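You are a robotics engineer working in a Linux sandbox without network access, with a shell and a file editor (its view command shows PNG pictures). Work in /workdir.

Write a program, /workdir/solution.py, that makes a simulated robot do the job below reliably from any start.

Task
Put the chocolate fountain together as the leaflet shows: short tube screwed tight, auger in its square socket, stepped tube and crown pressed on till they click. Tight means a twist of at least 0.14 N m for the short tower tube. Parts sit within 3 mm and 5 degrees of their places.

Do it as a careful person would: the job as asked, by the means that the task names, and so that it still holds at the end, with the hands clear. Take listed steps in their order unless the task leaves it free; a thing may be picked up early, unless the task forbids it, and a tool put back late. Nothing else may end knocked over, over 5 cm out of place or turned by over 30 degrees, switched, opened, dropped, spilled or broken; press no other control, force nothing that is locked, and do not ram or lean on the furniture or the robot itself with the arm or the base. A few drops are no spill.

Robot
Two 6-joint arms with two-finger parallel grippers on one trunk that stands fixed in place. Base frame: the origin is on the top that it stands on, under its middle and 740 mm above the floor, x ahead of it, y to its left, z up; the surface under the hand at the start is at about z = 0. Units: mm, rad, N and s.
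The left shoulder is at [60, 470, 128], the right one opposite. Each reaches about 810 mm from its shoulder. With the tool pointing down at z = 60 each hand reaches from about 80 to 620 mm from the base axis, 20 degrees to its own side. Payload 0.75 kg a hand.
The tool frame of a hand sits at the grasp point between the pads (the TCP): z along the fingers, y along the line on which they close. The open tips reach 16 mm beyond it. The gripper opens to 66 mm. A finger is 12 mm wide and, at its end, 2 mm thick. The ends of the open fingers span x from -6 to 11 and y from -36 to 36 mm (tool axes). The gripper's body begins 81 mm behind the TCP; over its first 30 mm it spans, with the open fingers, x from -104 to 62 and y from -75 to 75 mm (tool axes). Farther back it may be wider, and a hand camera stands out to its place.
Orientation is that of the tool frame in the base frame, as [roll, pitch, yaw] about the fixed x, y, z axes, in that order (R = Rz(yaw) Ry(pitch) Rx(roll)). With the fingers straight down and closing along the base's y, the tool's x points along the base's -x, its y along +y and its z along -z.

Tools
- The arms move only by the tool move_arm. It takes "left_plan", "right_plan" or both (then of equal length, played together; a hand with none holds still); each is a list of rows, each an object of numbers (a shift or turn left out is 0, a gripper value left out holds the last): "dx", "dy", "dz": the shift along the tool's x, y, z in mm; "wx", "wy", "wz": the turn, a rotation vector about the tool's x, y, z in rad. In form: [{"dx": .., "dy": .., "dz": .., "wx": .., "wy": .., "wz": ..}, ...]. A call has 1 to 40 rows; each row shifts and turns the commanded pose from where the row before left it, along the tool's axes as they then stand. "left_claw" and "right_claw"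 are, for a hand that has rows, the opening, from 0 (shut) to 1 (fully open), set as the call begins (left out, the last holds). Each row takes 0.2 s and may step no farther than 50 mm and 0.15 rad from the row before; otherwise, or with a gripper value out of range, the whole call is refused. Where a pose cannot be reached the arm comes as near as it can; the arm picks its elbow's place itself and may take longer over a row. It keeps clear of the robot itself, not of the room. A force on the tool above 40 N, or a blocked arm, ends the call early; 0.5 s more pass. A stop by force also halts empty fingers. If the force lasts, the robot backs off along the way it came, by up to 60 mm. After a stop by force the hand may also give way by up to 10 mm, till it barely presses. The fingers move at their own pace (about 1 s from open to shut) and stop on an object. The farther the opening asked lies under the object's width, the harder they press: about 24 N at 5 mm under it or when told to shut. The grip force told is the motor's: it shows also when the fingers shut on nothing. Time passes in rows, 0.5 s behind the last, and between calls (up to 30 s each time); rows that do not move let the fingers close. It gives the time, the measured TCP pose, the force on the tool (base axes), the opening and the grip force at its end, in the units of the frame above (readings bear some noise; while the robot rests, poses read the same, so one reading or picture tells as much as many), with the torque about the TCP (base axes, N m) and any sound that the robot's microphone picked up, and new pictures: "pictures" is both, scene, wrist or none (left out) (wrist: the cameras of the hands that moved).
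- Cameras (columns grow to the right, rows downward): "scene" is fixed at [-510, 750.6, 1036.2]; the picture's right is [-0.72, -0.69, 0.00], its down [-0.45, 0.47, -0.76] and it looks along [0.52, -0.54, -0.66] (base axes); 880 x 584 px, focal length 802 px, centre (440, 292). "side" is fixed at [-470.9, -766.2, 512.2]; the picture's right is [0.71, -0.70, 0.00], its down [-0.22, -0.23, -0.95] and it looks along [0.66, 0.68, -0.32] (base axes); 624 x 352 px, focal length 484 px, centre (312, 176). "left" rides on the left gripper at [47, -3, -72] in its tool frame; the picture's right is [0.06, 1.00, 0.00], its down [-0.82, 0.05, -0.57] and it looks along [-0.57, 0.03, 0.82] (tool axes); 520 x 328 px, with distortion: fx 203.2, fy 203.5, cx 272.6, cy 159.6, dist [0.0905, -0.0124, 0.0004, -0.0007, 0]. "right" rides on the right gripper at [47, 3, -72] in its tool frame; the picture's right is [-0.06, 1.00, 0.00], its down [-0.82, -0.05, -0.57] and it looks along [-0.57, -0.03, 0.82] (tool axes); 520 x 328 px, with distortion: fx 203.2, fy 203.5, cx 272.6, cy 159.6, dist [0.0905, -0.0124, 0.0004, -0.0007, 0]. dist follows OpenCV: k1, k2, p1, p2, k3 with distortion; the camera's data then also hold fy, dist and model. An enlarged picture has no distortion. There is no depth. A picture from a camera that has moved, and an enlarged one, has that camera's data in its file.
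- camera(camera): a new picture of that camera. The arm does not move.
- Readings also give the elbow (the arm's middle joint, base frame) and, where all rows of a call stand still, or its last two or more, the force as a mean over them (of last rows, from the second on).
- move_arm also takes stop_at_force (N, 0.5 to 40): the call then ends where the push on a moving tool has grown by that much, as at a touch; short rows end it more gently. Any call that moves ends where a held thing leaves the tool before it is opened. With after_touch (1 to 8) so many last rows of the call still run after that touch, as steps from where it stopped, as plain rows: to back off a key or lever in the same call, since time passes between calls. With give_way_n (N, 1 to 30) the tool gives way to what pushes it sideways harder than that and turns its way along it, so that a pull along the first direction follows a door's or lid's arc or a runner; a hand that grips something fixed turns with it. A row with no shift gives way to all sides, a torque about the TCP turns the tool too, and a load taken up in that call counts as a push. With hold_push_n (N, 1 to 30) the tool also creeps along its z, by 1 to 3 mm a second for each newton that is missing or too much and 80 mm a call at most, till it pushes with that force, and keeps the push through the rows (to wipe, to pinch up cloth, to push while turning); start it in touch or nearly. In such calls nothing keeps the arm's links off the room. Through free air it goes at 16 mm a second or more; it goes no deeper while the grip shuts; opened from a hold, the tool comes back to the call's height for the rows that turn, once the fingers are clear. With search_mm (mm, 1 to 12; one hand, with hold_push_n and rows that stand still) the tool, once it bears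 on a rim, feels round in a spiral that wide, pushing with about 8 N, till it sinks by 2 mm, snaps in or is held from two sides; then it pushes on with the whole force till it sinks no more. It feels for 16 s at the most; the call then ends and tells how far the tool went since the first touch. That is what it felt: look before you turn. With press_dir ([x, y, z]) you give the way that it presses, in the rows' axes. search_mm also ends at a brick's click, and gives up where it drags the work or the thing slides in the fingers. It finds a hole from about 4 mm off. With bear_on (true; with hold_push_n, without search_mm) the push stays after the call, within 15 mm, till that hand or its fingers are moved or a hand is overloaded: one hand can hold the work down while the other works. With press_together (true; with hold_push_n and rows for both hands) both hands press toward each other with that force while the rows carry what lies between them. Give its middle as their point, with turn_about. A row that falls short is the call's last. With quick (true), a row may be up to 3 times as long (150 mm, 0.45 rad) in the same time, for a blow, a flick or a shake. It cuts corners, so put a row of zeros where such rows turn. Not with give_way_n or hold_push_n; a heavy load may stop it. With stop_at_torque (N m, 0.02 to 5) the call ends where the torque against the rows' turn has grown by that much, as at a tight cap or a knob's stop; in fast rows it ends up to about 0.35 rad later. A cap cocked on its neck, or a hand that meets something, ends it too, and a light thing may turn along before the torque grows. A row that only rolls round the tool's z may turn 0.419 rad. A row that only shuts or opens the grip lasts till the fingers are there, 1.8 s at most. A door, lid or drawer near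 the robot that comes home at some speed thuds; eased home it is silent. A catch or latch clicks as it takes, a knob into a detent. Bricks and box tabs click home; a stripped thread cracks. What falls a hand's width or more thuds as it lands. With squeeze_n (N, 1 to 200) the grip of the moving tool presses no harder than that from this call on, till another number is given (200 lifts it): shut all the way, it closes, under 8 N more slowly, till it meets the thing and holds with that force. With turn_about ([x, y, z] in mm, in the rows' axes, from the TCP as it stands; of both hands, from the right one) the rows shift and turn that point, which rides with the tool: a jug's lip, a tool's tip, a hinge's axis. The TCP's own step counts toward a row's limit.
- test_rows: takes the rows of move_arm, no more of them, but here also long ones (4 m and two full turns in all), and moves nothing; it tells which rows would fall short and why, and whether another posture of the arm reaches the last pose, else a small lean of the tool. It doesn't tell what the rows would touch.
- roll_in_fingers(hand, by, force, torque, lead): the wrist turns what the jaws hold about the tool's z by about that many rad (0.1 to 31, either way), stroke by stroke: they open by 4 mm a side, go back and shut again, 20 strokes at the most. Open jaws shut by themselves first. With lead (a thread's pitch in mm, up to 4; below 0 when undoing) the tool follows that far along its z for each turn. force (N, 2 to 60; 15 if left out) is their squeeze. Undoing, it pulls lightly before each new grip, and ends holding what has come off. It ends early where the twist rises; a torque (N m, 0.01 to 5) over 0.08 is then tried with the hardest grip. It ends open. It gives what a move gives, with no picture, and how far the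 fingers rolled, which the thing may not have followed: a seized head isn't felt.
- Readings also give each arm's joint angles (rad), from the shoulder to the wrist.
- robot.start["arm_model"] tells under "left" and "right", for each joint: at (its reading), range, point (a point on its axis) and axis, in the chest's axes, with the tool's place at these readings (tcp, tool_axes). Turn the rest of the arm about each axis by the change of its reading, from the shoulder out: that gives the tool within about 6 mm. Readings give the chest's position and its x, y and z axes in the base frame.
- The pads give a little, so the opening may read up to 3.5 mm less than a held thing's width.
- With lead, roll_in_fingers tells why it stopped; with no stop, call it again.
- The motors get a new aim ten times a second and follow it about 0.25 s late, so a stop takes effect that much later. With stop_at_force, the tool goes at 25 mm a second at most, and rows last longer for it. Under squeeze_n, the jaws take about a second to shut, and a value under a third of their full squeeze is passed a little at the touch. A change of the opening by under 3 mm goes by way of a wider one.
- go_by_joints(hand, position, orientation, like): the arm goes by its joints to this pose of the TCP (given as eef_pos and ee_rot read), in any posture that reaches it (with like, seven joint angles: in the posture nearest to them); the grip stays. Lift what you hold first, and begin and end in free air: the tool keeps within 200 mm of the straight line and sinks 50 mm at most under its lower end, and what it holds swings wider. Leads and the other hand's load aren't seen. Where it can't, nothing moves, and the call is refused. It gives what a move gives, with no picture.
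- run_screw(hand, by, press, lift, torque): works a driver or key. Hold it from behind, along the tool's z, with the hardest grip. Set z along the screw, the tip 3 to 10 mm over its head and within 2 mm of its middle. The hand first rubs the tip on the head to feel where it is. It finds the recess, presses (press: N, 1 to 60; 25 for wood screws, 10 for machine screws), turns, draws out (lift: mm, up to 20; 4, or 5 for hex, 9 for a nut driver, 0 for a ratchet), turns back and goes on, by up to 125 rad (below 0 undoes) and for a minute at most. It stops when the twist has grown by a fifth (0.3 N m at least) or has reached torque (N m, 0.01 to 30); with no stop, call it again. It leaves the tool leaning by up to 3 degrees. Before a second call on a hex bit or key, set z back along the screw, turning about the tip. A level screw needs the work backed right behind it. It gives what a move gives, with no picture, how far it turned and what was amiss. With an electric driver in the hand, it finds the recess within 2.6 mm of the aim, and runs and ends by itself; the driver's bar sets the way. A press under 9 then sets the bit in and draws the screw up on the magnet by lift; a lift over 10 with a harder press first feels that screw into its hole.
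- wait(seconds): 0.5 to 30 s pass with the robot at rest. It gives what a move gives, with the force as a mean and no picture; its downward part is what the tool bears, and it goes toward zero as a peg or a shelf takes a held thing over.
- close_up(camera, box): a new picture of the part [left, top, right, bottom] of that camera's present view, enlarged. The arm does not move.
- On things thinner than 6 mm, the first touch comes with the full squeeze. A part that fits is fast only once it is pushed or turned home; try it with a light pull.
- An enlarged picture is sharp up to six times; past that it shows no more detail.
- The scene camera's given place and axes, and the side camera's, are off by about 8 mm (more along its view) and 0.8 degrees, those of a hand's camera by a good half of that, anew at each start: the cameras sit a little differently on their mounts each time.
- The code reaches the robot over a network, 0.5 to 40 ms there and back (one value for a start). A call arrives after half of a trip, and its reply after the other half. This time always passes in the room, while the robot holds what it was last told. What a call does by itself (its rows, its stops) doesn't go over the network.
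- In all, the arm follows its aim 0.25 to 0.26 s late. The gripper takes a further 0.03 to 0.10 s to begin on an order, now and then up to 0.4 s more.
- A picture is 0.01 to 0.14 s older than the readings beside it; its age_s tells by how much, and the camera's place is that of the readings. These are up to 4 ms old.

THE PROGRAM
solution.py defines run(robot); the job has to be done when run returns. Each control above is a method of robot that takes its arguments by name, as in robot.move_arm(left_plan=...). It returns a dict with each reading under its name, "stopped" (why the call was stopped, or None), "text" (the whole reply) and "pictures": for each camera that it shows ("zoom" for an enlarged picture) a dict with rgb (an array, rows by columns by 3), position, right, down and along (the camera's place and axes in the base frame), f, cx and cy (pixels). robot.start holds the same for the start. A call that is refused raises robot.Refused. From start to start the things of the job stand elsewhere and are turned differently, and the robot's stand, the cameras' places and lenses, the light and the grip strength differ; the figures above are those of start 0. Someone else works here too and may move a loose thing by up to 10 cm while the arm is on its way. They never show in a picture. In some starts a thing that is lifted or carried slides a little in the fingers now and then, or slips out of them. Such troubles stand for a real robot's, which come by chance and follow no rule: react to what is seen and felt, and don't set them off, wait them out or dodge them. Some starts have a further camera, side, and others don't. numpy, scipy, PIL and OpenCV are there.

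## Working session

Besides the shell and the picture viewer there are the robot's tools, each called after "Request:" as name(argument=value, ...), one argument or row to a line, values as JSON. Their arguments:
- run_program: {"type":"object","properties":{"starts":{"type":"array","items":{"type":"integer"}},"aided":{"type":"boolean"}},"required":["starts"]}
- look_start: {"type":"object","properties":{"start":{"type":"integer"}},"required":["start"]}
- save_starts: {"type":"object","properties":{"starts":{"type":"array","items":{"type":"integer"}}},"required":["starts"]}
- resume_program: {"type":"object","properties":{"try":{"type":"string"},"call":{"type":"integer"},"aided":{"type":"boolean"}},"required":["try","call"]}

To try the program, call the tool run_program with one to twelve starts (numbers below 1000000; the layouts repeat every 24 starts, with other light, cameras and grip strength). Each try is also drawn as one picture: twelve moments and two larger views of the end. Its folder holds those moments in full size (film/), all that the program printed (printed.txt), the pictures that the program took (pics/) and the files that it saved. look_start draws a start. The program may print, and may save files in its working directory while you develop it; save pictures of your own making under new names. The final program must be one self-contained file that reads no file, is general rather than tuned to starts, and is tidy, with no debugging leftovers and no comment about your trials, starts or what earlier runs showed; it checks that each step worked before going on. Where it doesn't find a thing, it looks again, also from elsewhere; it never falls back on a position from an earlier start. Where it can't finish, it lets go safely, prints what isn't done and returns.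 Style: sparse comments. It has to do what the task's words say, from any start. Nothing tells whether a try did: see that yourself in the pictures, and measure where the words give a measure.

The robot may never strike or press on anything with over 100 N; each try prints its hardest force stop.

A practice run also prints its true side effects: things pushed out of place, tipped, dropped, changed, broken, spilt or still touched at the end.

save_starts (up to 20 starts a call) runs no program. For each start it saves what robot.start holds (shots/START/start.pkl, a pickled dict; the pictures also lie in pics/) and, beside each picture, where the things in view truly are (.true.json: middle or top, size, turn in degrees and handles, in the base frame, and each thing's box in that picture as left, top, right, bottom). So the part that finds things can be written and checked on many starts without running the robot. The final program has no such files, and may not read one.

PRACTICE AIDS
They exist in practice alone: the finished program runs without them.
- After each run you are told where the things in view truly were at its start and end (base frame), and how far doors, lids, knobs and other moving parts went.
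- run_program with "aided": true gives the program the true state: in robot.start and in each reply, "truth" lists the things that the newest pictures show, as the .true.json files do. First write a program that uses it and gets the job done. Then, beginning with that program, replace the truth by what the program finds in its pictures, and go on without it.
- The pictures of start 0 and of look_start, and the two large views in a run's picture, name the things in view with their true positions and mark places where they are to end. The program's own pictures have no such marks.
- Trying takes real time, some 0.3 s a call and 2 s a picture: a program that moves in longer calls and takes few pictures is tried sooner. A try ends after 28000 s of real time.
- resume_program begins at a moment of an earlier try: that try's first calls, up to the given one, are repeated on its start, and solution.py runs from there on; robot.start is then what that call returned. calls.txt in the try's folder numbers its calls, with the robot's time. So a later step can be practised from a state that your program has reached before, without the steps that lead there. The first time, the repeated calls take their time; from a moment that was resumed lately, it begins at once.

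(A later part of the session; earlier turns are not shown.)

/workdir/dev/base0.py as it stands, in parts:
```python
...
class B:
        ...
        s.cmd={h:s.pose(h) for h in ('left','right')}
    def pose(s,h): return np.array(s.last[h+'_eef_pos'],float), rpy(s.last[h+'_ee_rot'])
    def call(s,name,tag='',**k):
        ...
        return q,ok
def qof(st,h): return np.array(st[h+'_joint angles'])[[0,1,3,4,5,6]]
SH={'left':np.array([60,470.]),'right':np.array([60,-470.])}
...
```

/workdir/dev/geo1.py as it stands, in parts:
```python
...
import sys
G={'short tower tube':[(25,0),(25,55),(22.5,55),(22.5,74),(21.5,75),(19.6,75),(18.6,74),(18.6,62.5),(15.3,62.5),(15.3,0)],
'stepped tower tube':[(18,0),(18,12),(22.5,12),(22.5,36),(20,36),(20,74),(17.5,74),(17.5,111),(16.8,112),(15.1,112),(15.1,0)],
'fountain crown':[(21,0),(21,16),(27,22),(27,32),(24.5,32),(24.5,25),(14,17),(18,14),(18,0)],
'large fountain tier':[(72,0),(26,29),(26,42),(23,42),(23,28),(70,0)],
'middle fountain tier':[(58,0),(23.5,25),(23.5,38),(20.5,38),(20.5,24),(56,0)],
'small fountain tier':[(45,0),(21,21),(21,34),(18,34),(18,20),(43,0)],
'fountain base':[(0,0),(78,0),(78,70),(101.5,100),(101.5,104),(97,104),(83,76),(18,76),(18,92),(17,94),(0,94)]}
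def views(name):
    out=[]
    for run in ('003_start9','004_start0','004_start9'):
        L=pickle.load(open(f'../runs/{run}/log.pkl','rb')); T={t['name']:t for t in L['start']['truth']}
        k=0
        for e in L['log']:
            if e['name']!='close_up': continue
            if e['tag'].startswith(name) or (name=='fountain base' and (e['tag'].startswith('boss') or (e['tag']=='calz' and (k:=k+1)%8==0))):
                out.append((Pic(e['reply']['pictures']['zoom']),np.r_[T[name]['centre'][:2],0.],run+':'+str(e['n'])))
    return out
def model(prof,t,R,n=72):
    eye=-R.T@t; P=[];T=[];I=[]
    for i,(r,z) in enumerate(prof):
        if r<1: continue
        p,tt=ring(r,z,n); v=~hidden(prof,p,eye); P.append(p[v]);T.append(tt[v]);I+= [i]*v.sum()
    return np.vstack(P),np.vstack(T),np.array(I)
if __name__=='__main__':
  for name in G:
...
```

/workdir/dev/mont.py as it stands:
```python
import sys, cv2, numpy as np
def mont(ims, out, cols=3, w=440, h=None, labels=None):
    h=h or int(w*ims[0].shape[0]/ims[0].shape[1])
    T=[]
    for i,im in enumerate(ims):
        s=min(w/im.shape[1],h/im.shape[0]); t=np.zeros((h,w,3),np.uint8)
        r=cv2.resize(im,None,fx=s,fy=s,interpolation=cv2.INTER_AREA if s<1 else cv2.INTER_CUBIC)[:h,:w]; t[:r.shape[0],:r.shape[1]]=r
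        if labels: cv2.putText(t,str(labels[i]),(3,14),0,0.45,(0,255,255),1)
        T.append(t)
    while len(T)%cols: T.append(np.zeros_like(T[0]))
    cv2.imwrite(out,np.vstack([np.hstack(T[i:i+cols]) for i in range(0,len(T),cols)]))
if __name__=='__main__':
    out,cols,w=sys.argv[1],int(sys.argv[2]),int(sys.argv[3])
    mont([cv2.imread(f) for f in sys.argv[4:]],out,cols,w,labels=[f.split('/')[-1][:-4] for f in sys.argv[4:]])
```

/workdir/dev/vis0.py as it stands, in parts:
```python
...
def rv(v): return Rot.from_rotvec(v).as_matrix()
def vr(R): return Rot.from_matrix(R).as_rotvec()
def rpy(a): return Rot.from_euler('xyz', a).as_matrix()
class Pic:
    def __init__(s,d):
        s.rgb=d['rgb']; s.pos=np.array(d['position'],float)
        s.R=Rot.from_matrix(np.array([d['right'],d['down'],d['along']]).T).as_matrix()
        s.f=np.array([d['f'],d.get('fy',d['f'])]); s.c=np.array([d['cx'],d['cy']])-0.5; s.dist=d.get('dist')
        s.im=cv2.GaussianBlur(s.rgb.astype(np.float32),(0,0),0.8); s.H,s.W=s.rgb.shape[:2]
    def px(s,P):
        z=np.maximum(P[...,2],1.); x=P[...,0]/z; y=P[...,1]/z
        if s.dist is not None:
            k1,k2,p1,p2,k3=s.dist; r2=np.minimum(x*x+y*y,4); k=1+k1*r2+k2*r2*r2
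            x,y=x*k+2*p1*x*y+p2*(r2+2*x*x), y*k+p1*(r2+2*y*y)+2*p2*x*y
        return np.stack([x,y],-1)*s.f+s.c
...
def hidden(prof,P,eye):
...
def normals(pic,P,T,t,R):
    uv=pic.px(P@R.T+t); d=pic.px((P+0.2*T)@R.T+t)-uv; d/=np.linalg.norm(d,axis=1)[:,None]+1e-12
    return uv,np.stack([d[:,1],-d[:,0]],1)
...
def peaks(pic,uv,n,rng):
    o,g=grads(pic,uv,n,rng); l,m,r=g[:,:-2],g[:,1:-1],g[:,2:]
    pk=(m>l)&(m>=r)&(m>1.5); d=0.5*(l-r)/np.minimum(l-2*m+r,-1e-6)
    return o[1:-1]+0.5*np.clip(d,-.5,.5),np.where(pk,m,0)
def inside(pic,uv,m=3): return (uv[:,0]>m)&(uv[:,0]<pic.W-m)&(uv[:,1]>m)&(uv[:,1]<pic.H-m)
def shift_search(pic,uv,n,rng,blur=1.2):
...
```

View /tmp/m.png

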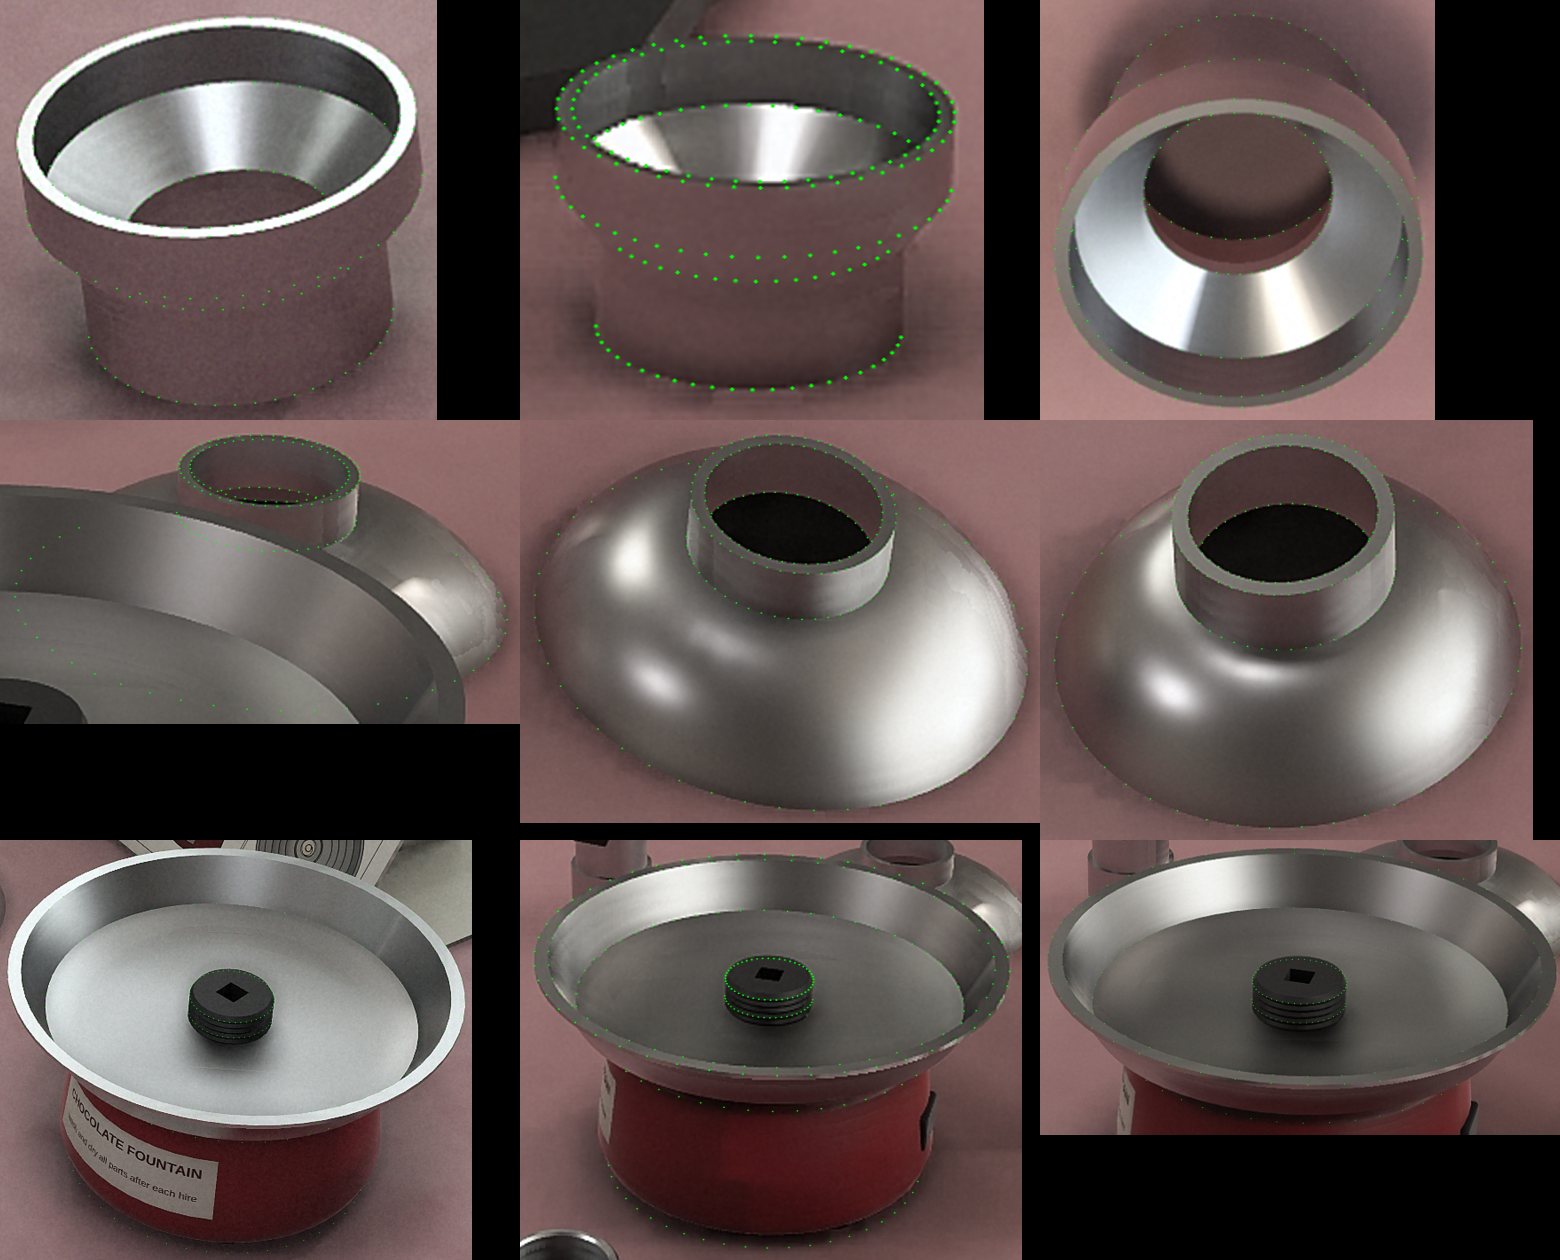

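```bash
cd /workdir/dev; cat > cal1.py <<'EOF'
from geo1 import *
def dome(R,r,h): 
    return [(R,0),(r,h)]
G={'short tower tube':[(25,0),(25,55),(22.5,55),(22.5,74),(21.5,75),(19.65,75),(18.7,74),(18.7,62.5),(15.3,62.5),(15.3,0)],
'stepped tower tube':[(18,0),(18,12),(22.5,12),(22.5,36),(20,36),(20,74),(17.5,74),(17.5,111),(16.7,112),(15.2,112),(15.2,0)],
'fountain crown':[(21,0),(21,16),(27,22),(27,32),(25,32),(25,22.7),(14.4,15),(18,14),(18,0)],
'large fountain tier':[(72,0),(26,28),(26,42),(23,42),(23,26.8),(70,0)],
'middle fountain tier':[(58,0),(23.5,24),(23.5,38),(20.5,38),(20.5,22.8),(56,0)],
'small fountain tier':[(45,0),(21,20),(21,34),(18,34),(18,18.8),(43,0)],
'fountain base':[(0,0),(70,5),(70,72),(101.5,104),(95.5,104),(84,83.2),(19,76),(19,92),(0,92)]}
USE={'short tower tube':[1,4,5,8],'stepped tower tube':[3,5,8,9],'fountain crown':[3,4,5,6],'large fountain tier':[0,2,3,4],'middle fountain tier':[0,2,3,4],'small fountain tier':[0,2,3,4],'fountain base':[3,4,5]}
def edges(pics,objs,pos,R,mask):
    out=[]
    for pic in pics:
        for n,c in objs.items():
            prof=np.array(G[n],float); t=R.T@(c-pos)
            if t[2]<60: continue
            P,T,I=model(prof,t,R.T,200 if 'base' in n else 60); k=np.isin(I,USE[n]); P,T=P[k]+c,T[k]
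            for n2,c2 in objs.items():
                if n2!=n and len(P): k=~hidden(np.array(G[n2],float),P-c2,pos-c2); P,T=P[k],T[k]
            if not len(P): continue
            uv=pic.px((P-pos)@R); w=np.round(pics[0].px((P-pos)@R)).astype(int)
            k=inside(pic,uv)&inside(pics[0],w); k[k]=~mask[w[k,1],w[k,0]]
            out.append((pic,n,P[k],T[k]))
    return out
def fitcam(pics,objs,mask):
    pic=pics[0]; pos,R=pic.pos.copy(),pic.R.copy(); best=None
    E=edges(pics[:1],objs,pos,R,mask); P=np.vstack([e[2] for e in E]); T=np.vstack([e[3] for e in E])
    uv,n=normals(pic,P,T,-R.T@pos,R.T); d,s=shift_search(pic,uv,n,25,1.5)
    R=R@rv([d[1]/pic.f[1],-d[0]/pic.f[0],0])
    for stage,sig in enumerate((5,4,3,2,1.5,1,1,.7,.6)):
        E=edges(pics if stage>3 else pics[:1],objs,pos,R,mask)
        for it in range(3):
            H=np.diag([1e-2]*3+[100]*3); g=np.zeros(6); st={}
            for p,nm,P,T in E:
                if len(P)<3: continue
                uv,n=normals(p,P,T,-R.T@pos,R.T); sg=sig*(1.3 if p is not pic else 1)
                o,s=peaks(p,uv,n,int(3*sg+1)); w=s/(s+8)*np.exp(-o*o/2/sg**2); j=w.argmax(1); r=o[np.arange(len(j)),j]; w=w.max(1)
                X=(P-pos)@R; D=np.stack([((p.px(X+e*.01)-uv)*n).sum(1)/.01 for e in np.eye(3)],1)
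                J=np.c_[-D,np.cross(D,X)]; H+=J.T@(J*w[:,None]); g+=J.T@(w*r)
                if p is pic: st[nm]=round(w.mean(),2)
            d=np.linalg.solve(H,g); pos=pos+R@d[:3]; R=R@rv(d[3:])
    return pos,R,st,np.sqrt(np.diag(np.linalg.inv(H))),E
if __name__=='__main__':
  for run in sys.argv[1:]:
    L=pickle.load(open(f'../runs/{run}/log.pkl','rb')); log=L['log']
    objs={t['name']:np.r_[t['centre'][:2],0.] for t in L['start']['truth'] if t['name'] in G}
    res=[]; ims=[]
    for h in('right','left'):
        I=[i for i,e in enumerate(log) if e['name']=='camera' and e['args']['camera']==h]
        mx=np.percentile([log[i]['reply']['pictures'][h]['rgb'].max(2) for i in I],80,axis=0); mask=cv2.dilate((mx<95).astype(np.uint8),np.ones((7,7)))>0
        for i in I:
            e=log[i]; pics=[Pic(e['reply']['pictures'][h]),Pic(log[i+1]['reply']['pictures']['zoom'])]
            pos,R,st,sd,E=fitcam(pics,objs,mask); Rt=rpy(e['state'][h+'_ee_rot']); pt=np.array(e['state'][h+'_eef_pos'])
            dR=R@pics[0].R.T; tcp=pos+dR@(pt-pics[0].pos)
            res.append(dict(h=h,n=e['n'],pos=pos,R=R,pos0=pics[0].pos,R0=pics[0].R,state=e['state'],st=st,sd=sd,prev=log[i-2]['state']))
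            print(h,e['n'],np.array(e['state'][h+'_joint angles'])[[0,1,3,4,5,6]],'dT',(Rt.T@(tcp-pt)).round(1),'dR',np.degrees(vr(Rt.T@dR@Rt)).round(1),'sd',sd[:3].max().round(2),list(st.values()))
    pickle.dump(res,open(f'/tmp/cal_{run}.pkl','wb'))
EOF
time python3 cal1.py 004_start0 | sed 's/np.float64//g; s/[()]//g' | cut -c1-150 | awk 'NR%2'; python3 cal1.py 004_start9 >/dev/null
```

```text
right 6 [ 0.87 -0.03  1.33 -0.    1.23 -2.8 ] dT [-10.4  -2.9   6.1] dR [-0.1 -0.5  0.5] sd 0.63 [0.16, 0.42, 0.25, 0.28, 0.47]
right 12 [ 1.05 -0.36  1.85 -0.44  0.9  -2.21] dT [-12.5   6.5  -0.9] dR [-0.5  1.1  1.4] sd 0.38 [0.25, 0.56, 0.38, 0.35, 0.3, 0.5, 0.31]
right 18 [ 0.48 -0.13  1.28  0.27  1.54 -1.7 ] dT [-5.3  2.3 17.6] dR [-1.4 -1.6  1.3] sd 0.42 [0.46, 0.3, 0.49, 0.53]
right 24 [ 0.74 -0.33  1.44 -0.    1.71 -1.2 ] dT [-3.8 -3.3 18.5] dR [-2.5 -0.6  0.8] sd 0.44 [0.48, 0.29, 0.23, 0.4, 0.51, 0.5]
right 30 [ 0.89 -0.34  1.99 -0.02  0.58 -1.19] dT [ 0.3  6.3 19.6] dR [-0.8 -0.   1.1] sd 0.41 [0.5, 0.19, 0.44]
right 36 [ 1.2  -0.07  1.48  0.12  1.53 -0.54] dT [  4.1 -11.6   1. ] dR [-3.6  1.8  1.5] sd 0.33 [0.25, 0.47, 0.62, 0.39]
right 42 [ 0.92  0.16  1.27 -0.    1.71  0.  ] dT [ 6.5 -0.3 10.8] dR [0.8 0.5 0.9] sd 0.37 [0.44, 0.49, 0.43, 0.17, 0.42]
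right 48 [ 0.96 -0.41  1.91 -0.01  1.42  0.01] dT [-1.3 -3.7  8.8] dR [-0.5  2.3  1. ] sd 0.42 [0.24, 0.3, 0.37, 0.09, 0.47, 0.47]
right 54 [ 1.14 -0.04  1.09 -0.01  2.    0.  ] dT [-1.3 -0.1 11.5] dR [0.2 2.5 0.6] sd 0.59 [0.32, 0.32, 0.43, 0.39, 0.43]
right 60 [ 1.26 -0.11  1.39 -0.01  1.63  0.  ] dT [  1.3 -12.3  -1.5] dR [-1.3  3.2  1. ] sd 0.38 [0.42, 0.14, 0.12, 0.46, 0.64, 0.34]
right 66 [ 1.33 -0.46  1.79 -0.01  1.24  0.01] dT [  3.4 -11.8  17. ] dR [-1.1  1.8  1.2] sd 0.31 [0.42, 0.16, 0.45, 0.61]
right 72 [1.07 0.26 0.89 0.25 1.52 0.72] dT [ -6.1 -19.5   1.7] dR [-0.8  2.9  1.6] sd 1.53 [0.45, 0.13, 0.41]
right 78 [ 1.17 -0.16  1.41 -0.    1.26  1.19] dT [  5.8 -16.2  10.8] dR [1.1 0.  0.2] sd 0.73 [0.5, 0.35, 0.49]
right 84 [ 1.16  0.31  0.83 -0.01  1.62  1.2 ] dT [ -3.1 -17.1   6.6] dR [0.8 1.4 1.1] sd 1.01 [0.52, 0.22, 0.61, 0.43]
right 90 [ 1.37 -0.09  1.45 -0.14  1.55  1.68] dT [-2.5 -4.7  6.4] dR [3.1 0.1 1.2] sd 0.44 [0.56, 0.46, 0.05, 0.44, 0.37]
right 97 [ 1.23 -0.26  1.72 -0.    2.01  0.  ] dT [ 4.6 -5.8  8.6] dR [-0.9  1.7  0.6] sd 0.73 [0.52, 0.51, 0.44, 0.38, 0.21]
right 103 [ 0.9   0.18  1.35 -0.    1.96 -0.  ] dT [-0.3 -1.9  3. ] dR [0.3 2.9 1.2] sd 0.65 [0.49, 0.14, 0.19, 0.51, 0.56]
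right 109 [ 0.09  0.29  1.22  0.01  2.   -0.01] dT [-2.8 -4.4  5.1] dR [-1.3  2.   0.4] sd 0.67 [0.45, 0.55, 0.51]
right 115 [ 0.57 -0.21  1.81  0.01  1.29 -0.  ] dT [-4.5 -1.1  3. ] dR [0.4 3.1 1.4] sd 0.69 [0.35, 0.16, 0.45, 0.24]
right 121 [ 1.45 -0.34  1.92 -0.01  1.31  0.01] dT [ 4.3 -8.5  8.6] dR [-1.1  2.1  1.4] sd 0.32 [0.41, 0.66, 0.47, 0.64, 0.22]
left 128 [ 0.73  0.08  0.93  0.01  1.85 -2.8 ] dT [17.7 -3.8  3.8] dR [-1.7 -3.4  4.3] sd 0.61 [0.49, 0.27, 0.27, 0.35, 0.42]
left 134 [ 0.93  0.16  1.24  0.01  1.36 -2.81] dT [  9.9 -18.8   7.4] dR [-4.3 -6.4 -1.3] sd 0.55 [0.08, 0.24, 0.16, 0.27]
left 140 [-0.16 -0.96  2.35  0.94  1.69 -1.44] dT [-6.2  3.9  8.3] dR [ 0.4 -1.5  4.7] sd 0.34 [0.07, 0.61, 0.48, 0.24, 0.39]
left 146 [ 0.83 -0.68  1.91  0.    1.6  -1.21] dT [ -6.6  12.1 -14.6] dR [ 3.9 -1.4  2.9] sd 0.7 [0.21, 0.51, 0.27, 0.19, 0.31]
left 152 [ 1.16  0.06  1.09 -0.01  1.97 -1.11] dT [ 3.8  9.  -4.8] dR [ 2.5 -1.6  5.2] sd 0.57 [0.04, 0.08, 0.21, 0.38, 0.52, 0.58]
left 158 [ 1.24 -0.73  2.09 -0.01  1.27  0.01] dT [ 3.5  2.1 -3.6] dR [ 1.8 -0.1  3.8] sd 0.38 [0.54, 0.54, 0.62, 0.37, 0.44, 0.32]
left 164 [ 1.08 -0.6   2.12  0.01  0.88 -0.01] dT [0.9 1.5 3.8] dR [ 1.2 -0.2  3.3] sd 0.24 [0.46, 0.61, 0.3, 0.17, 0.48]
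left 170 [ 1.15 -0.37  1.78 -0.01  1.51  0.  ] dT [-1.7  0.7  4.1] dR [ 1.7 -0.3  4.2] sd 0.34 [0.21, 0.43, 0.63, 0.36, 0.48]
left 176 [ 1.14  0.52  0.64 -0.    1.98  0.06] dT [ -3.3  -4.5 -26. ] dR [2.8 2.4 3.2] sd 0.63 [0.1, 0.17, 0.48, 0.34, 0.28, 0.23]
left 182 [ 0.95 -0.46  1.76  0.29  1.07  0.8 ] dT [0.4 5.2 4. ] dR [1.5 0.6 3.8] sd 0.38 [0.2, 0.37, 0.49, 0.31, 0.57]
left 188 [ 1.24 -0.69  1.93 -0.02  0.96  1.22] dT [-0.2  6.8  4.9] dR [0.9 0.8 3.6] sd 0.35 [0.21, 0.41, 0.52, 0.3, 0.52]
left 194 [ 1.25  0.11  1.24 -0.05  1.28  1.29] dT [-13.3  -2.8  -9.5] dR [0.8 3.9 1.1] sd 0.5 [0.15, 0.13, 0.36, 0.33, 0.38]
left 200 [ 1.06 -0.2   1.58  0.26  1.01  2.43] dT [ -0.9 -11.5 -10.6] dR [-1.9  1.1  2.5] sd 0.59 [0.29, 0.32, 0.56, 0.32, 0.39, 0.32]
left 206 [ 1.13 -0.54  2.19 -0.01  0.59  2.81] dT [ 0.3 -2.7  2.5] dR [-0.6 -0.1  3. ] sd 0.39 [0.25, 0.36, 0.2, 0.26, 0.65]
left 212 [ 1.39  0.    1.25 -0.07  1.32  2.9 ] dT [ -0.  -10.8  -3.8] dR [-2.6  0.2  2.9] sd 0.53 [0.27, 0.28, 0.15, 0.47, 0.43, 0.51]
left 219 [ 0.72 -0.44  2.04  0.01  1.27  0.  ] dT [ 1.6 -1.  -5.4] dR [1.5 0.4 3.8] sd 0.48 [0.54, 0.38, 0.53, 0.2]
left 225 [ 1.46 -1.07  2.33 -0.02  1.6   0.04] dT [ 4.3 -0.  -5.3] dR [ 2.2 -0.1  4. ] sd 0.37 [0.31, 0.57, 0.6, 0.46, 0.39, 0.5, 0.36]
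real	1m32.875s
user	1m32.112s
sys	0m0.900s
```

```bash
cd /workdir/dev; cat > vis1.py <<'EOF'
import pickle, sys, numpy as np, cv2
from scipy.spatial.transform import Rotation
from scipy.ndimage import maximum_filter
np.set_printoptions(precision=2, suppress=True, linewidth=170)
UP=np.array([0.,0.,1.])
def turn(v): return cv2.Rodrigues(np.asarray(v,float))[0]
def rotvec(R): return Rotation.from_matrix(R).as_rotvec()
def rpy(a): return Rotation.from_euler('xyz', a).as_matrix()
def unit(v): return v/(np.linalg.norm(v,axis=-1,keepdims=True)+1e-12)
def skew(v): return np.array([[0,-v[2],v[1]],[v[2],0,-v[0]],[-v[1],v[0],0.]])
class Picture:
    def __init__(s,d):
        s.rgb=d['rgb']; s.pos=np.array(d['position'],float)
        s.R=Rotation.from_matrix(np.array([d['right'],d['down'],d['along']]).T).as_matrix()
        s.f=np.array([d['f'],d.get('fy',d['f'])]); s.c=np.array([d['cx'],d['cy']])-0.5; s.dist=d.get('dist')
        s.im=cv2.GaussianBlur(s.rgb.astype(np.float32),(0,0),0.6); s.H,s.W=s.rgb.shape[:2]; s.mask=None; s._f={}
    def px(s,P):
        z=np.maximum(P[...,2],1.); x=P[...,0]/z; y=P[...,1]/z
        if s.dist is not None:
            k1,k2,p1,p2,k3=s.dist; r2=np.minimum(x*x+y*y,4); k=1+k1*r2+k2*r2*r2
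            x,y=x*k+2*p1*x*y+p2*(r2+2*x*x), y*k+p1*(r2+2*y*y)+2*p2*x*y
        return np.stack([x,y],-1)*s.f+s.c
    def shows(s,uv,m=3):
        k=(uv[:,0]>m)&(uv[:,0]<s.W-1-m)&(uv[:,1]>m)&(uv[:,1]<s.H-1-m)
        if s.mask is not None:
            w=np.round(uv[k]).astype(int); k[k]=~s.mask[w[:,1],w[:,0]]
        return k
    def field(s,blur):
        if blur not in s._f:
            im=cv2.GaussianBlur(s.rgb.astype(np.float32),(0,0),blur)
            gx=cv2.Sobel(im,-1,1,0)/8; gy=cv2.Sobel(im,-1,0,1)/8
            xx,yy,xy=(gx*gx).sum(2),(gy*gy).sum(2),(gx*gy).sum(2); m=np.sqrt(xx+yy); w=1/(m+12/blur)/(m+1e-3)
            if s.mask is not None: w[s.mask]=0
            s._f[blur]=((xx-yy)*w,2*xy*w)
        return s._f[blur]
    def crossings(s,uv,n,reach,most=6):
        o=np.arange(-reach-1,reach+1.01,0.5); t=np.stack([-n[:,1],n[:,0]],1); pr=0
        for a in(-1.5,0,1.5):
            g=((uv+a*t)[:,None]+n[:,None]*o[None,:,None]).astype(np.float32)
            pr=pr+cv2.remap(s.im,g[...,0],g[...,1],cv2.INTER_CUBIC,borderMode=cv2.BORDER_REPLICATE)/3
        g=np.sqrt(((pr[:,2:]-pr[:,:-2])**2).mean(2)); l,m,r=g[:,:-2],g[:,1:-1],g[:,2:]
        w=np.where((m>l)&(m>=r),m*m/(m*m+16)*(0.6+0.4*m/(m+20)),0)
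        o=o[2:-2]+0.5*np.clip(0.5*(l-r)/np.minimum(l-2*m+r,-1e-6),-.5,.5)
        k=np.argsort(-w,1)[:,:most]
        return np.take_along_axis(o,k,1),np.take_along_axis(w,k,1)
class Shape:
    def __init__(s,outline,rings,sides=()):
        s.prof=np.array(outline,float); s.rings=rings; s.sides=sides; s.r=s.prof[:,0].max(); s.h=s.prof[:,1].max()
    def hides(s,P,eye):
        a=s.prof; b=np.roll(a,-1,0); D=eye-P; L=np.linalg.norm(D,axis=1)[:,None]; D=D/L
        dr,dz=(b-a).T; flat=abs(dz)<1e-3; dz=np.where(flat,1e-3,dz); k=dr/dz
        r0=a[:,0]+k*(P[:,2:]-a[:,1]); r1=k*D[:,2:]
        A=(D[:,:2]**2).sum(1)[:,None]-r1**2; B=(P[:,:2]*D[:,:2]).sum(1)[:,None]-r0*r1; C=(P[:,:2]**2).sum(1)[:,None]-r0**2
        disc=B*B-A*C; sq=np.sqrt(np.maximum(disc,0)); hit=np.zeros(len(P),bool)
        for sg in(-1,1):
            t=(-B+sg*sq)/np.where(abs(A)<1e-9,1e-9,A); u=(P[:,2:]+t*D[:,2:]-a[:,1])/dz
            hit|=((disc>0)&(t>0.7)&(t<L)&(u>=0)&(u<=1)&~flat).any(1)
        t=(a[:,1]-P[:,2:])/np.where(abs(D[:,2:])<1e-9,1e-9,D[:,2:]); r=np.hypot(P[:,:1]+t*D[:,:1],P[:,1:2]+t*D[:,1:2])
        return hit|((t>0.7)&(t<L)&(r>np.minimum(a[:,0],b[:,0]))&(r<np.maximum(a[:,0],b[:,0]))&flat).any(1)
    def edges(s,eye,gap):
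        P=[];T=[];I=[]
        for i in s.rings:
            r,z=s.prof[i]; n=int(np.clip(2*np.pi*r/gap,16,160)); a=(np.arange(n)+0.37*i)*2*np.pi/n; c,si=np.cos(a),np.sin(a)
            P.append(np.stack([r*c,r*si,z+0*a],1)); T.append(np.stack([-si,c,0*a],1)); I+=[i]*n
        P,T,I=np.vstack(P),np.vstack(T),np.array(I); k=~s.hides(P,eye)
        return P[k],T[k],I[k]
def outline(pic,group,t,R,gap=5):
    eye=-R.T@t; out=[]
    for k,(sh,c) in enumerate(group):
        z=(t+R@(c+UP*sh.h/2))[2]
        if z<30: continue
        P,T,I=sh.edges(eye-c,gap*z/pic.f[0]); P=P+c
        for k2,(sh2,c2) in enumerate(group):
            if k2!=k and len(P): m=~sh2.hides(P-c2,eye-c2); P,T,I=P[m],T[m],I[m]
        m=pic.shows(pic.px(P@R.T+t)); out.append((P[m],T[m],I[m]+100*k))
    return [np.concatenate(a) for a in zip(*out)]
def linear(pic,P,T,t,R):
    Q=P@R.T; X=Q+t; uv=pic.px(X); D=np.stack([(pic.px(X+e*.01)-uv)/.01 for e in np.eye(3)],2)
    d=unit((D@(T@R.T)[...,None])[...,0]); n=np.stack([d[:,1],-d[:,0]],1); G=(D*n[...,None]).sum(1)
    return uv,n,np.c_[G,np.cross(Q,G)]
def shifts(pic,uv,n,reach,blur,most=3):
    lo=np.floor(uv.min(0)).astype(int); w=np.round(uv-lo).astype(int); S=0
    for F,val in zip(pic.field(blur),(n[:,0]**2-n[:,1]**2,2*n[:,0]*n[:,1])):
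        K=np.zeros(w.max(0)[::-1]+1,np.float32); np.add.at(K,(w[:,1],w[:,0]),val/len(uv))
        F=np.pad(F,reach+1)[lo[1]+1:lo[1]+1+K.shape[0]+2*reach,lo[0]+1:lo[0]+1+K.shape[1]+2*reach]
        S=S+cv2.matchTemplate(F,K,cv2.TM_CCORR)
    i,j=np.nonzero(S==maximum_filter(S,9)); k=np.argsort(-S[i,j])[:most]
    return [(np.array([j[a],i[a]])-reach,S[i[a],j[a]]) for a in k]
RNG=np.random.default_rng(0)
def anneal(J,o,w,starts,A,mean,sigmas,gain=0.5):
    X=starts.astype(np.float32); J=J.astype(np.float32); o=o.astype(np.float32); w=w.astype(np.float32); JJ=(J[:,:,None]*J[:,None]).reshape(len(J),-1); n=J.shape[1]
    for k,sig in enumerate(sigmas):
        e=o[None]-(X@J.T)[...,None]; p=w*np.exp(e*e*(-0.5/sig**2)); tot=p.sum(2)+1e-9; best=p.max(2)
        r=((p*p*e).sum(2)/((p*p).sum(2)+1e-12)); W=best*gain/sig**2
        H=(W@JJ).reshape(-1,n,n)+A; g=(W*r)@J+(mean-X)@A
        score=gain*best.sum(1)-0.5*(((X-mean)@A)*(X-mean)).sum(1)
        X=(X+np.linalg.solve(H,g[...,None])[...,0]).astype(np.float32)
        if k%4==3 and len(X)>8: keep=np.argsort(-score)[:len(X)//2]; X,score=X[keep],score[keep]
    return X[score.argmax()].astype(float),score.max()
def fit(pic,group,t0,R0,cov,pivot=None):
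    A=np.linalg.inv(cov); P,T,I=outline(pic,group,t0,R0,4)
    if len(P)<12: return None
    uv,n,J=linear(pic,P,T,t0,R0); spread=np.sqrt(((J@cov)*J).sum(1)); cands=[(np.zeros(6),cov)]
    if spread.max()>3:
        ws=np.linalg.pinv(n)@J; S=ws@cov@ws.T+np.eye(2)*2; K=cov@ws.T@np.linalg.inv(S)
        found=shifts(pic,uv,n,int(min(3*spread.max(),150))+2,2.0); top=found[0][1]
        cands=[(K@d,cov-K@ws@cov) for d,sc in found if sc>0.7*top]
    best=None
    for x,C in cands:
        for rnd in range(3):
            t,R=t0+x[:3],turn(x[3:])@R0; P,T,I=outline(pic,group,t,R,(7,5,4)[rnd])
            if len(P)<12: break
            uv,n,J=linear(pic,P,T,t,R); sp=np.sqrt(((J@C)*J).sum(1)).max()
            if rnd==0: reach,m,sig=int(np.clip(2.5*sp,5,20)),96,[2.5]*4+[1.6]*4+[1.1]*4+[.8]*4
            elif rnd==1: reach,m,sig=7,48,[1.2]*4+[.9]*4+[.7]*4
            else: reach,m,sig=3,1,[.7]*3+[.6]*3
            o,w=pic.crossings(uv,n,reach,(7,5,3)[rnd])
            if rnd: C=np.linalg.inv(A+J.T@J/len(J)/2.0)
            st=RNG.multivariate_normal(np.zeros(6),C,m,method='eigh',check_valid='ignore'); st[0]=0
            d,score=anneal(J,o,w,st,A,-x,sig); x=x+d
        else:
            e=o-(J@d)[:,None]; p=w*np.exp(-e*e/2/.6**2); q=p.max(1)
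            if best is None or score>best['score']:
                best=dict(t=t0+x[:3],R=turn(x[3:])@R0,x=x,score=score,q=q,I=I,P=P,J=J,info=J.T@(J*q[:,None]),res=np.take_along_axis(e,p.argmax(1)[:,None],1)[:,0])
    return best
def about(c,sp,sr):
    M=np.eye(6); M[:3,3:]=-skew(c); return M@np.diag([sp**2]*3+[sr**2]*3)@M.T
def draw(pic,uvs,q=None,scale=2,im=None):
    if im is None: im=cv2.resize(pic.rgb[:,:,::-1],None,fx=scale,fy=scale,interpolation=cv2.INTER_CUBIC)
    for i,(u,v) in enumerate(uvs):
        if abs(u)<5000 and abs(v)<5000: cv2.circle(im,(int(round(((u+.5)*scale-.5)*16)),int(round(((v+.5)*scale-.5)*16))),16,(0,255,0) if q is None or q[i]>.2 else (255,0,255),-1,cv2.LINE_AA,4)
    return im
SH={'short tower tube':Shape([(25,0),(25,55),(22.5,55),(22.5,74),(21.5,75),(19.65,75),(18.7,74),(18.7,62.5),(15.3,62.5),(15.3,0)],[1,2,3,4,5,6,7,8]),
'stepped tower tube':Shape([(18,0),(18,12),(22.5,12),(22.5,36),(20,36),(20,74),(17.5,74),(17.5,111),(16.7,112),(15.2,112),(15.2,0)],[2,3,4,5,6,8,9]),
'fountain crown':Shape([(21,0),(21,16),(27,22),(27,32),(25,32),(25,22.7),(14.4,15),(18,14),(18,0)],[0,3,4,5,6]),
'large fountain tier':Shape([(72,0),(26,28),(26,42),(23,42),(23,26.8),(70,0)],[0,1,2,3,4]),
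'middle fountain tier':Shape([(58,0),(23.5,24),(23.5,38),(20.5,38),(20.5,22.8),(56,0)],[0,1,2,3,4]),
'small fountain tier':Shape([(45,0),(21,20),(21,34),(18,34),(18,18.8),(43,0)],[0,1,2,3,4]),
'fountain base':Shape([(0,0),(70,5),(70,72),(101.5,104),(95.5,104),(84,83.2),(19,76),(19,92),(0,92)],[3,4,5])}
EOF
cat > cal2.py <<'EOF'
from vis1 import *
from mont import mont
for run in sys.argv[1:]:
    L=pickle.load(open(f'../runs/{run}/log.pkl','rb')); log=L['log']
    group=[(SH[t['name']],np.r_[t['centre'][:2],0.]) for t in L['start']['truth'] if t['name'] in SH]
    res=[]; ims=[]
    for h in('right','left'):
        I=[i for i,e in enumerate(log) if e['name']=='camera' and e['args']['camera']==h]
        mx=np.percentile([log[i]['reply']['pictures'][h]['rgb'].max(2) for i in I],80,axis=0); mask=cv2.dilate((mx<95).astype(np.uint8),np.ones((7,7)))>0
        for i in I:
            e=log[i]; pic=Picture(e['reply']['pictures'][h]); pic.mask=mask
            Rt=rpy(e['state'][h+'_ee_rot']); pt=np.array(e['state'][h+'_eef_pos']); tc=pic.R.T@(pt-pic.pos)
            g=[(s,c-pt) for s,c in group]
            f=fit(pic,g,tc,pic.R.T,about(np.zeros(3),8,0.045))
            R=f['R'].T; pos=pt-R@f['t']; dR=R@pic.R.T; tcp=pos+dR@(pt-pic.pos)
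            res.append(dict(h=h,n=e['n'],i=i,pos=pos,R=R,pos0=pic.pos,R0=pic.R,state=e['state'],q=f['q'].mean(),info=f['info']))
            print(h,e['n'],np.array(e['state'][h+'_joint angles'])[[0,1,3,4,5,6]],'dT',(Rt.T@(tcp-pt)).round(1),'dR',np.degrees(rotvec(Rt.T@dR@Rt)).round(1),f['q'].mean().round(2),len(f['q']))
            ims.append(draw(pic,pic.px(f['P']@f['R'].T+f['t']),f['q']))
    pickle.dump(res,open(f'/tmp/cal_{run}.pkl','wb'))
    mont([ims[i] for i in(0,6,12,14)],'/tmp/m.png',2,780)
EOF
export OMP_NUM_THREADS=1 OPENBLAS_NUM_THREADS=1; python3 cal2.py 004_start9 >/tmp/o9 & time python3 cal2.py 004_start0 | awk 'NR%2'; wait
```

```text
right 6 [ 0.87 -0.03  1.33 -0.    1.23 -2.8 ] dT [-5.6 -4.9 13.9] dR [-0.8 -2.7  0.8] 0.47 439
right 12 [ 1.05 -0.36  1.85 -0.44  0.9  -2.21] dT [-8.2  1.1  9.3] dR [-1.7 -1.1  1. ] 0.47 472
right 18 [ 0.48 -0.13  1.28  0.27  1.54 -1.7 ] dT [ 1.8 -6.2 10.9] dR [-2.6 -1.6  1.4] 0.54 350
right 24 [ 0.74 -0.33  1.44 -0.    1.71 -1.2 ] dT [-0.9 -2.4  7.2] dR [-2.5 -0.1  0.8] 0.5 473
right 30 [ 0.89 -0.34  1.99 -0.02  0.58 -1.19] dT [ 1.9  2.6 16.5] dR [-1.8  0.2  2.1] 0.57 232
right 36 [ 1.2  -0.07  1.48  0.12  1.53 -0.54] dT [ 3.1 -9.5 11.2] dR [-2.6  1.1  0.9] 0.54 321
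right 42 [ 0.92  0.16  1.27 -0.    1.71  0.  ] dT [ 0.4 -3.2  7.8] dR [-0.2  2.2  1. ] 0.47 462
right 48 [ 0.96 -0.41  1.91 -0.01  1.42  0.01] dT [-0.2 -6.   8.6] dR [-0.9  2.4  1.1] 0.52 406
right 54 [ 1.14 -0.04  1.09 -0.01  2.    0.  ] dT [-0.5 -2.  10.3] dR [-0.1  2.5  0.6] 0.5 483
right 60 [ 1.26 -0.11  1.39 -0.01  1.63  0.  ] dT [  0.1 -14.3   7.6] dR [-2.   2.8  1. ] 0.53 441
right 66 [ 1.33 -0.46  1.79 -0.01  1.24  0.01] dT [  1.1 -13.1  13.8] dR [-1.6  2.3  1.3] 0.58 311
right 72 [1.07 0.26 0.89 0.25 1.52 0.72] dT [ -2.6 -16.5  12.4] dR [-0.   2.1  0.7] 0.61 219
right 78 [ 1.17 -0.16  1.41 -0.    1.26  1.19] dT [  6.1 -13.5  10.7] dR [ 1.5  0.2 -0. ] 0.54 335
right 84 [ 1.16  0.31  0.83 -0.01  1.62  1.2 ] dT [-7.9 -7.1 15.6] dR [2.8 1.8 1.2] 0.49 363
right 90 [ 1.37 -0.09  1.45 -0.14  1.55  1.68] dT [-5.7 -7.1  6.4] dR [2.8 0.8 0.7] 0.48 426
right 97 [ 1.23 -0.26  1.72 -0.    2.01  0.  ] dT [ 4.3 -8.   6.1] dR [-1.3  2.   0.4] 0.46 355
right 103 [ 0.9   0.18  1.35 -0.    1.96 -0.  ] dT [ 2.9 -5.7  7.6] dR [-0.8  1.7  0.4] 0.48 361
right 109 [ 0.09  0.29  1.22  0.01  2.   -0.01] dT [-2.9 -3.7  4.4] dR [-1.1  2.2  0.5] 0.62 186
right 115 [ 0.57 -0.21  1.81  0.01  1.29 -0.  ] dT [-2.5 -8.   8.3] dR [-1.6  2.4  1.2] 0.51 290
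right 121 [ 1.45 -0.34  1.92 -0.01  1.31  0.01] dT [ 4.2 -9.7  8.7] dR [-1.4  2.2  1.4] 0.53 358
left 128 [ 0.73  0.08  0.93  0.01  1.85 -2.8 ] dT [ 4.9 10.3 -3.9] dR [ 0.3 -1.3  5.1] 0.49 391
left 134 [ 0.93  0.16  1.24  0.01  1.36 -2.81] dT [4.1 2.6 0.9] dR [-0.8 -1.7  4.3] 0.52 374
left 140 [-0.16 -0.96  2.35  0.94  1.69 -1.44] dT [-4.2  2.6  4. ] dR [ 0.3 -1.5  4.9] 0.45 372
left 146 [ 0.83 -0.68  1.91  0.    1.6  -1.21] dT [-1.4  3.3 -6. ] dR [ 1.6 -1.   4.4] 0.49 363
left 152 [ 1.16  0.06  1.09 -0.01  1.97 -1.11] dT [ 2.   8.7 -5. ] dR [ 2.5 -1.2  5.1] 0.48 332
left 158 [ 1.24 -0.73  2.09 -0.01  1.27  0.01] dT [ 3.  -5.7 -6.1] dR [0.8 0.1 3.9] 0.47 465
left 164 [ 1.08 -0.6   2.12  0.01  0.88 -0.01] dT [0.7 1.2 3.3] dR [ 1.2 -0.1  3.1] 0.45 429
left 170 [ 1.15 -0.37  1.78 -0.01  1.51  0.  ] dT [ 3.8 -6.6 -7. ] dR [0.8 0.2 4.1] 0.49 437
left 176 [ 1.14  0.52  0.64 -0.    1.98  0.06] dT [2.6 6.1 0.6] dR [ 2.6 -0.2  4.9] 0.48 524
left 182 [ 0.95 -0.46  1.76  0.29  1.07  0.8 ] dT [10.7  1.5 -3.5] dR [ 1.  -0.2  4.8] 0.46 413
left 188 [ 1.24 -0.69  1.93 -0.02  0.96  1.22] dT [ 8.4  5.3 -3.3] dR [0.7 0.1 4.4] 0.44 437
left 194 [ 1.25  0.11  1.24 -0.05  1.28  1.29] dT [-1.6  6.   0.1] dR [1.  1.3 4. ] 0.46 480
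left 200 [ 1.06 -0.2   1.58  0.26  1.01  2.43] dT [-3.7 -3.7 -1.5] dR [-1.1  1.3  3.4] 0.43 524
left 206 [ 1.13 -0.54  2.19 -0.01  0.59  2.81] dT [ 6.  -4.5  0.2] dR [-0.9 -1.2  2.7] 0.48 462
left 212 [ 1.39  0.    1.25 -0.07  1.32  2.9 ] dT [ 4.4 -6.  -4.9] dR [-1.8 -0.3  3.4] 0.43 526
left 219 [ 0.72 -0.44  2.04  0.01  1.27  0.  ] dT [ 3.8 -0.6 -4.9] dR [ 1.5 -0.1  4.2] 0.47 306
left 225 [ 1.46 -1.07  2.33 -0.02  1.6   0.04] dT [ 3.4 -2.  -4.4] dR [1.6 0.  4.2] 0.47 417
real	0m32.637s
user	0m28.673s
sys	0m3.205s
```

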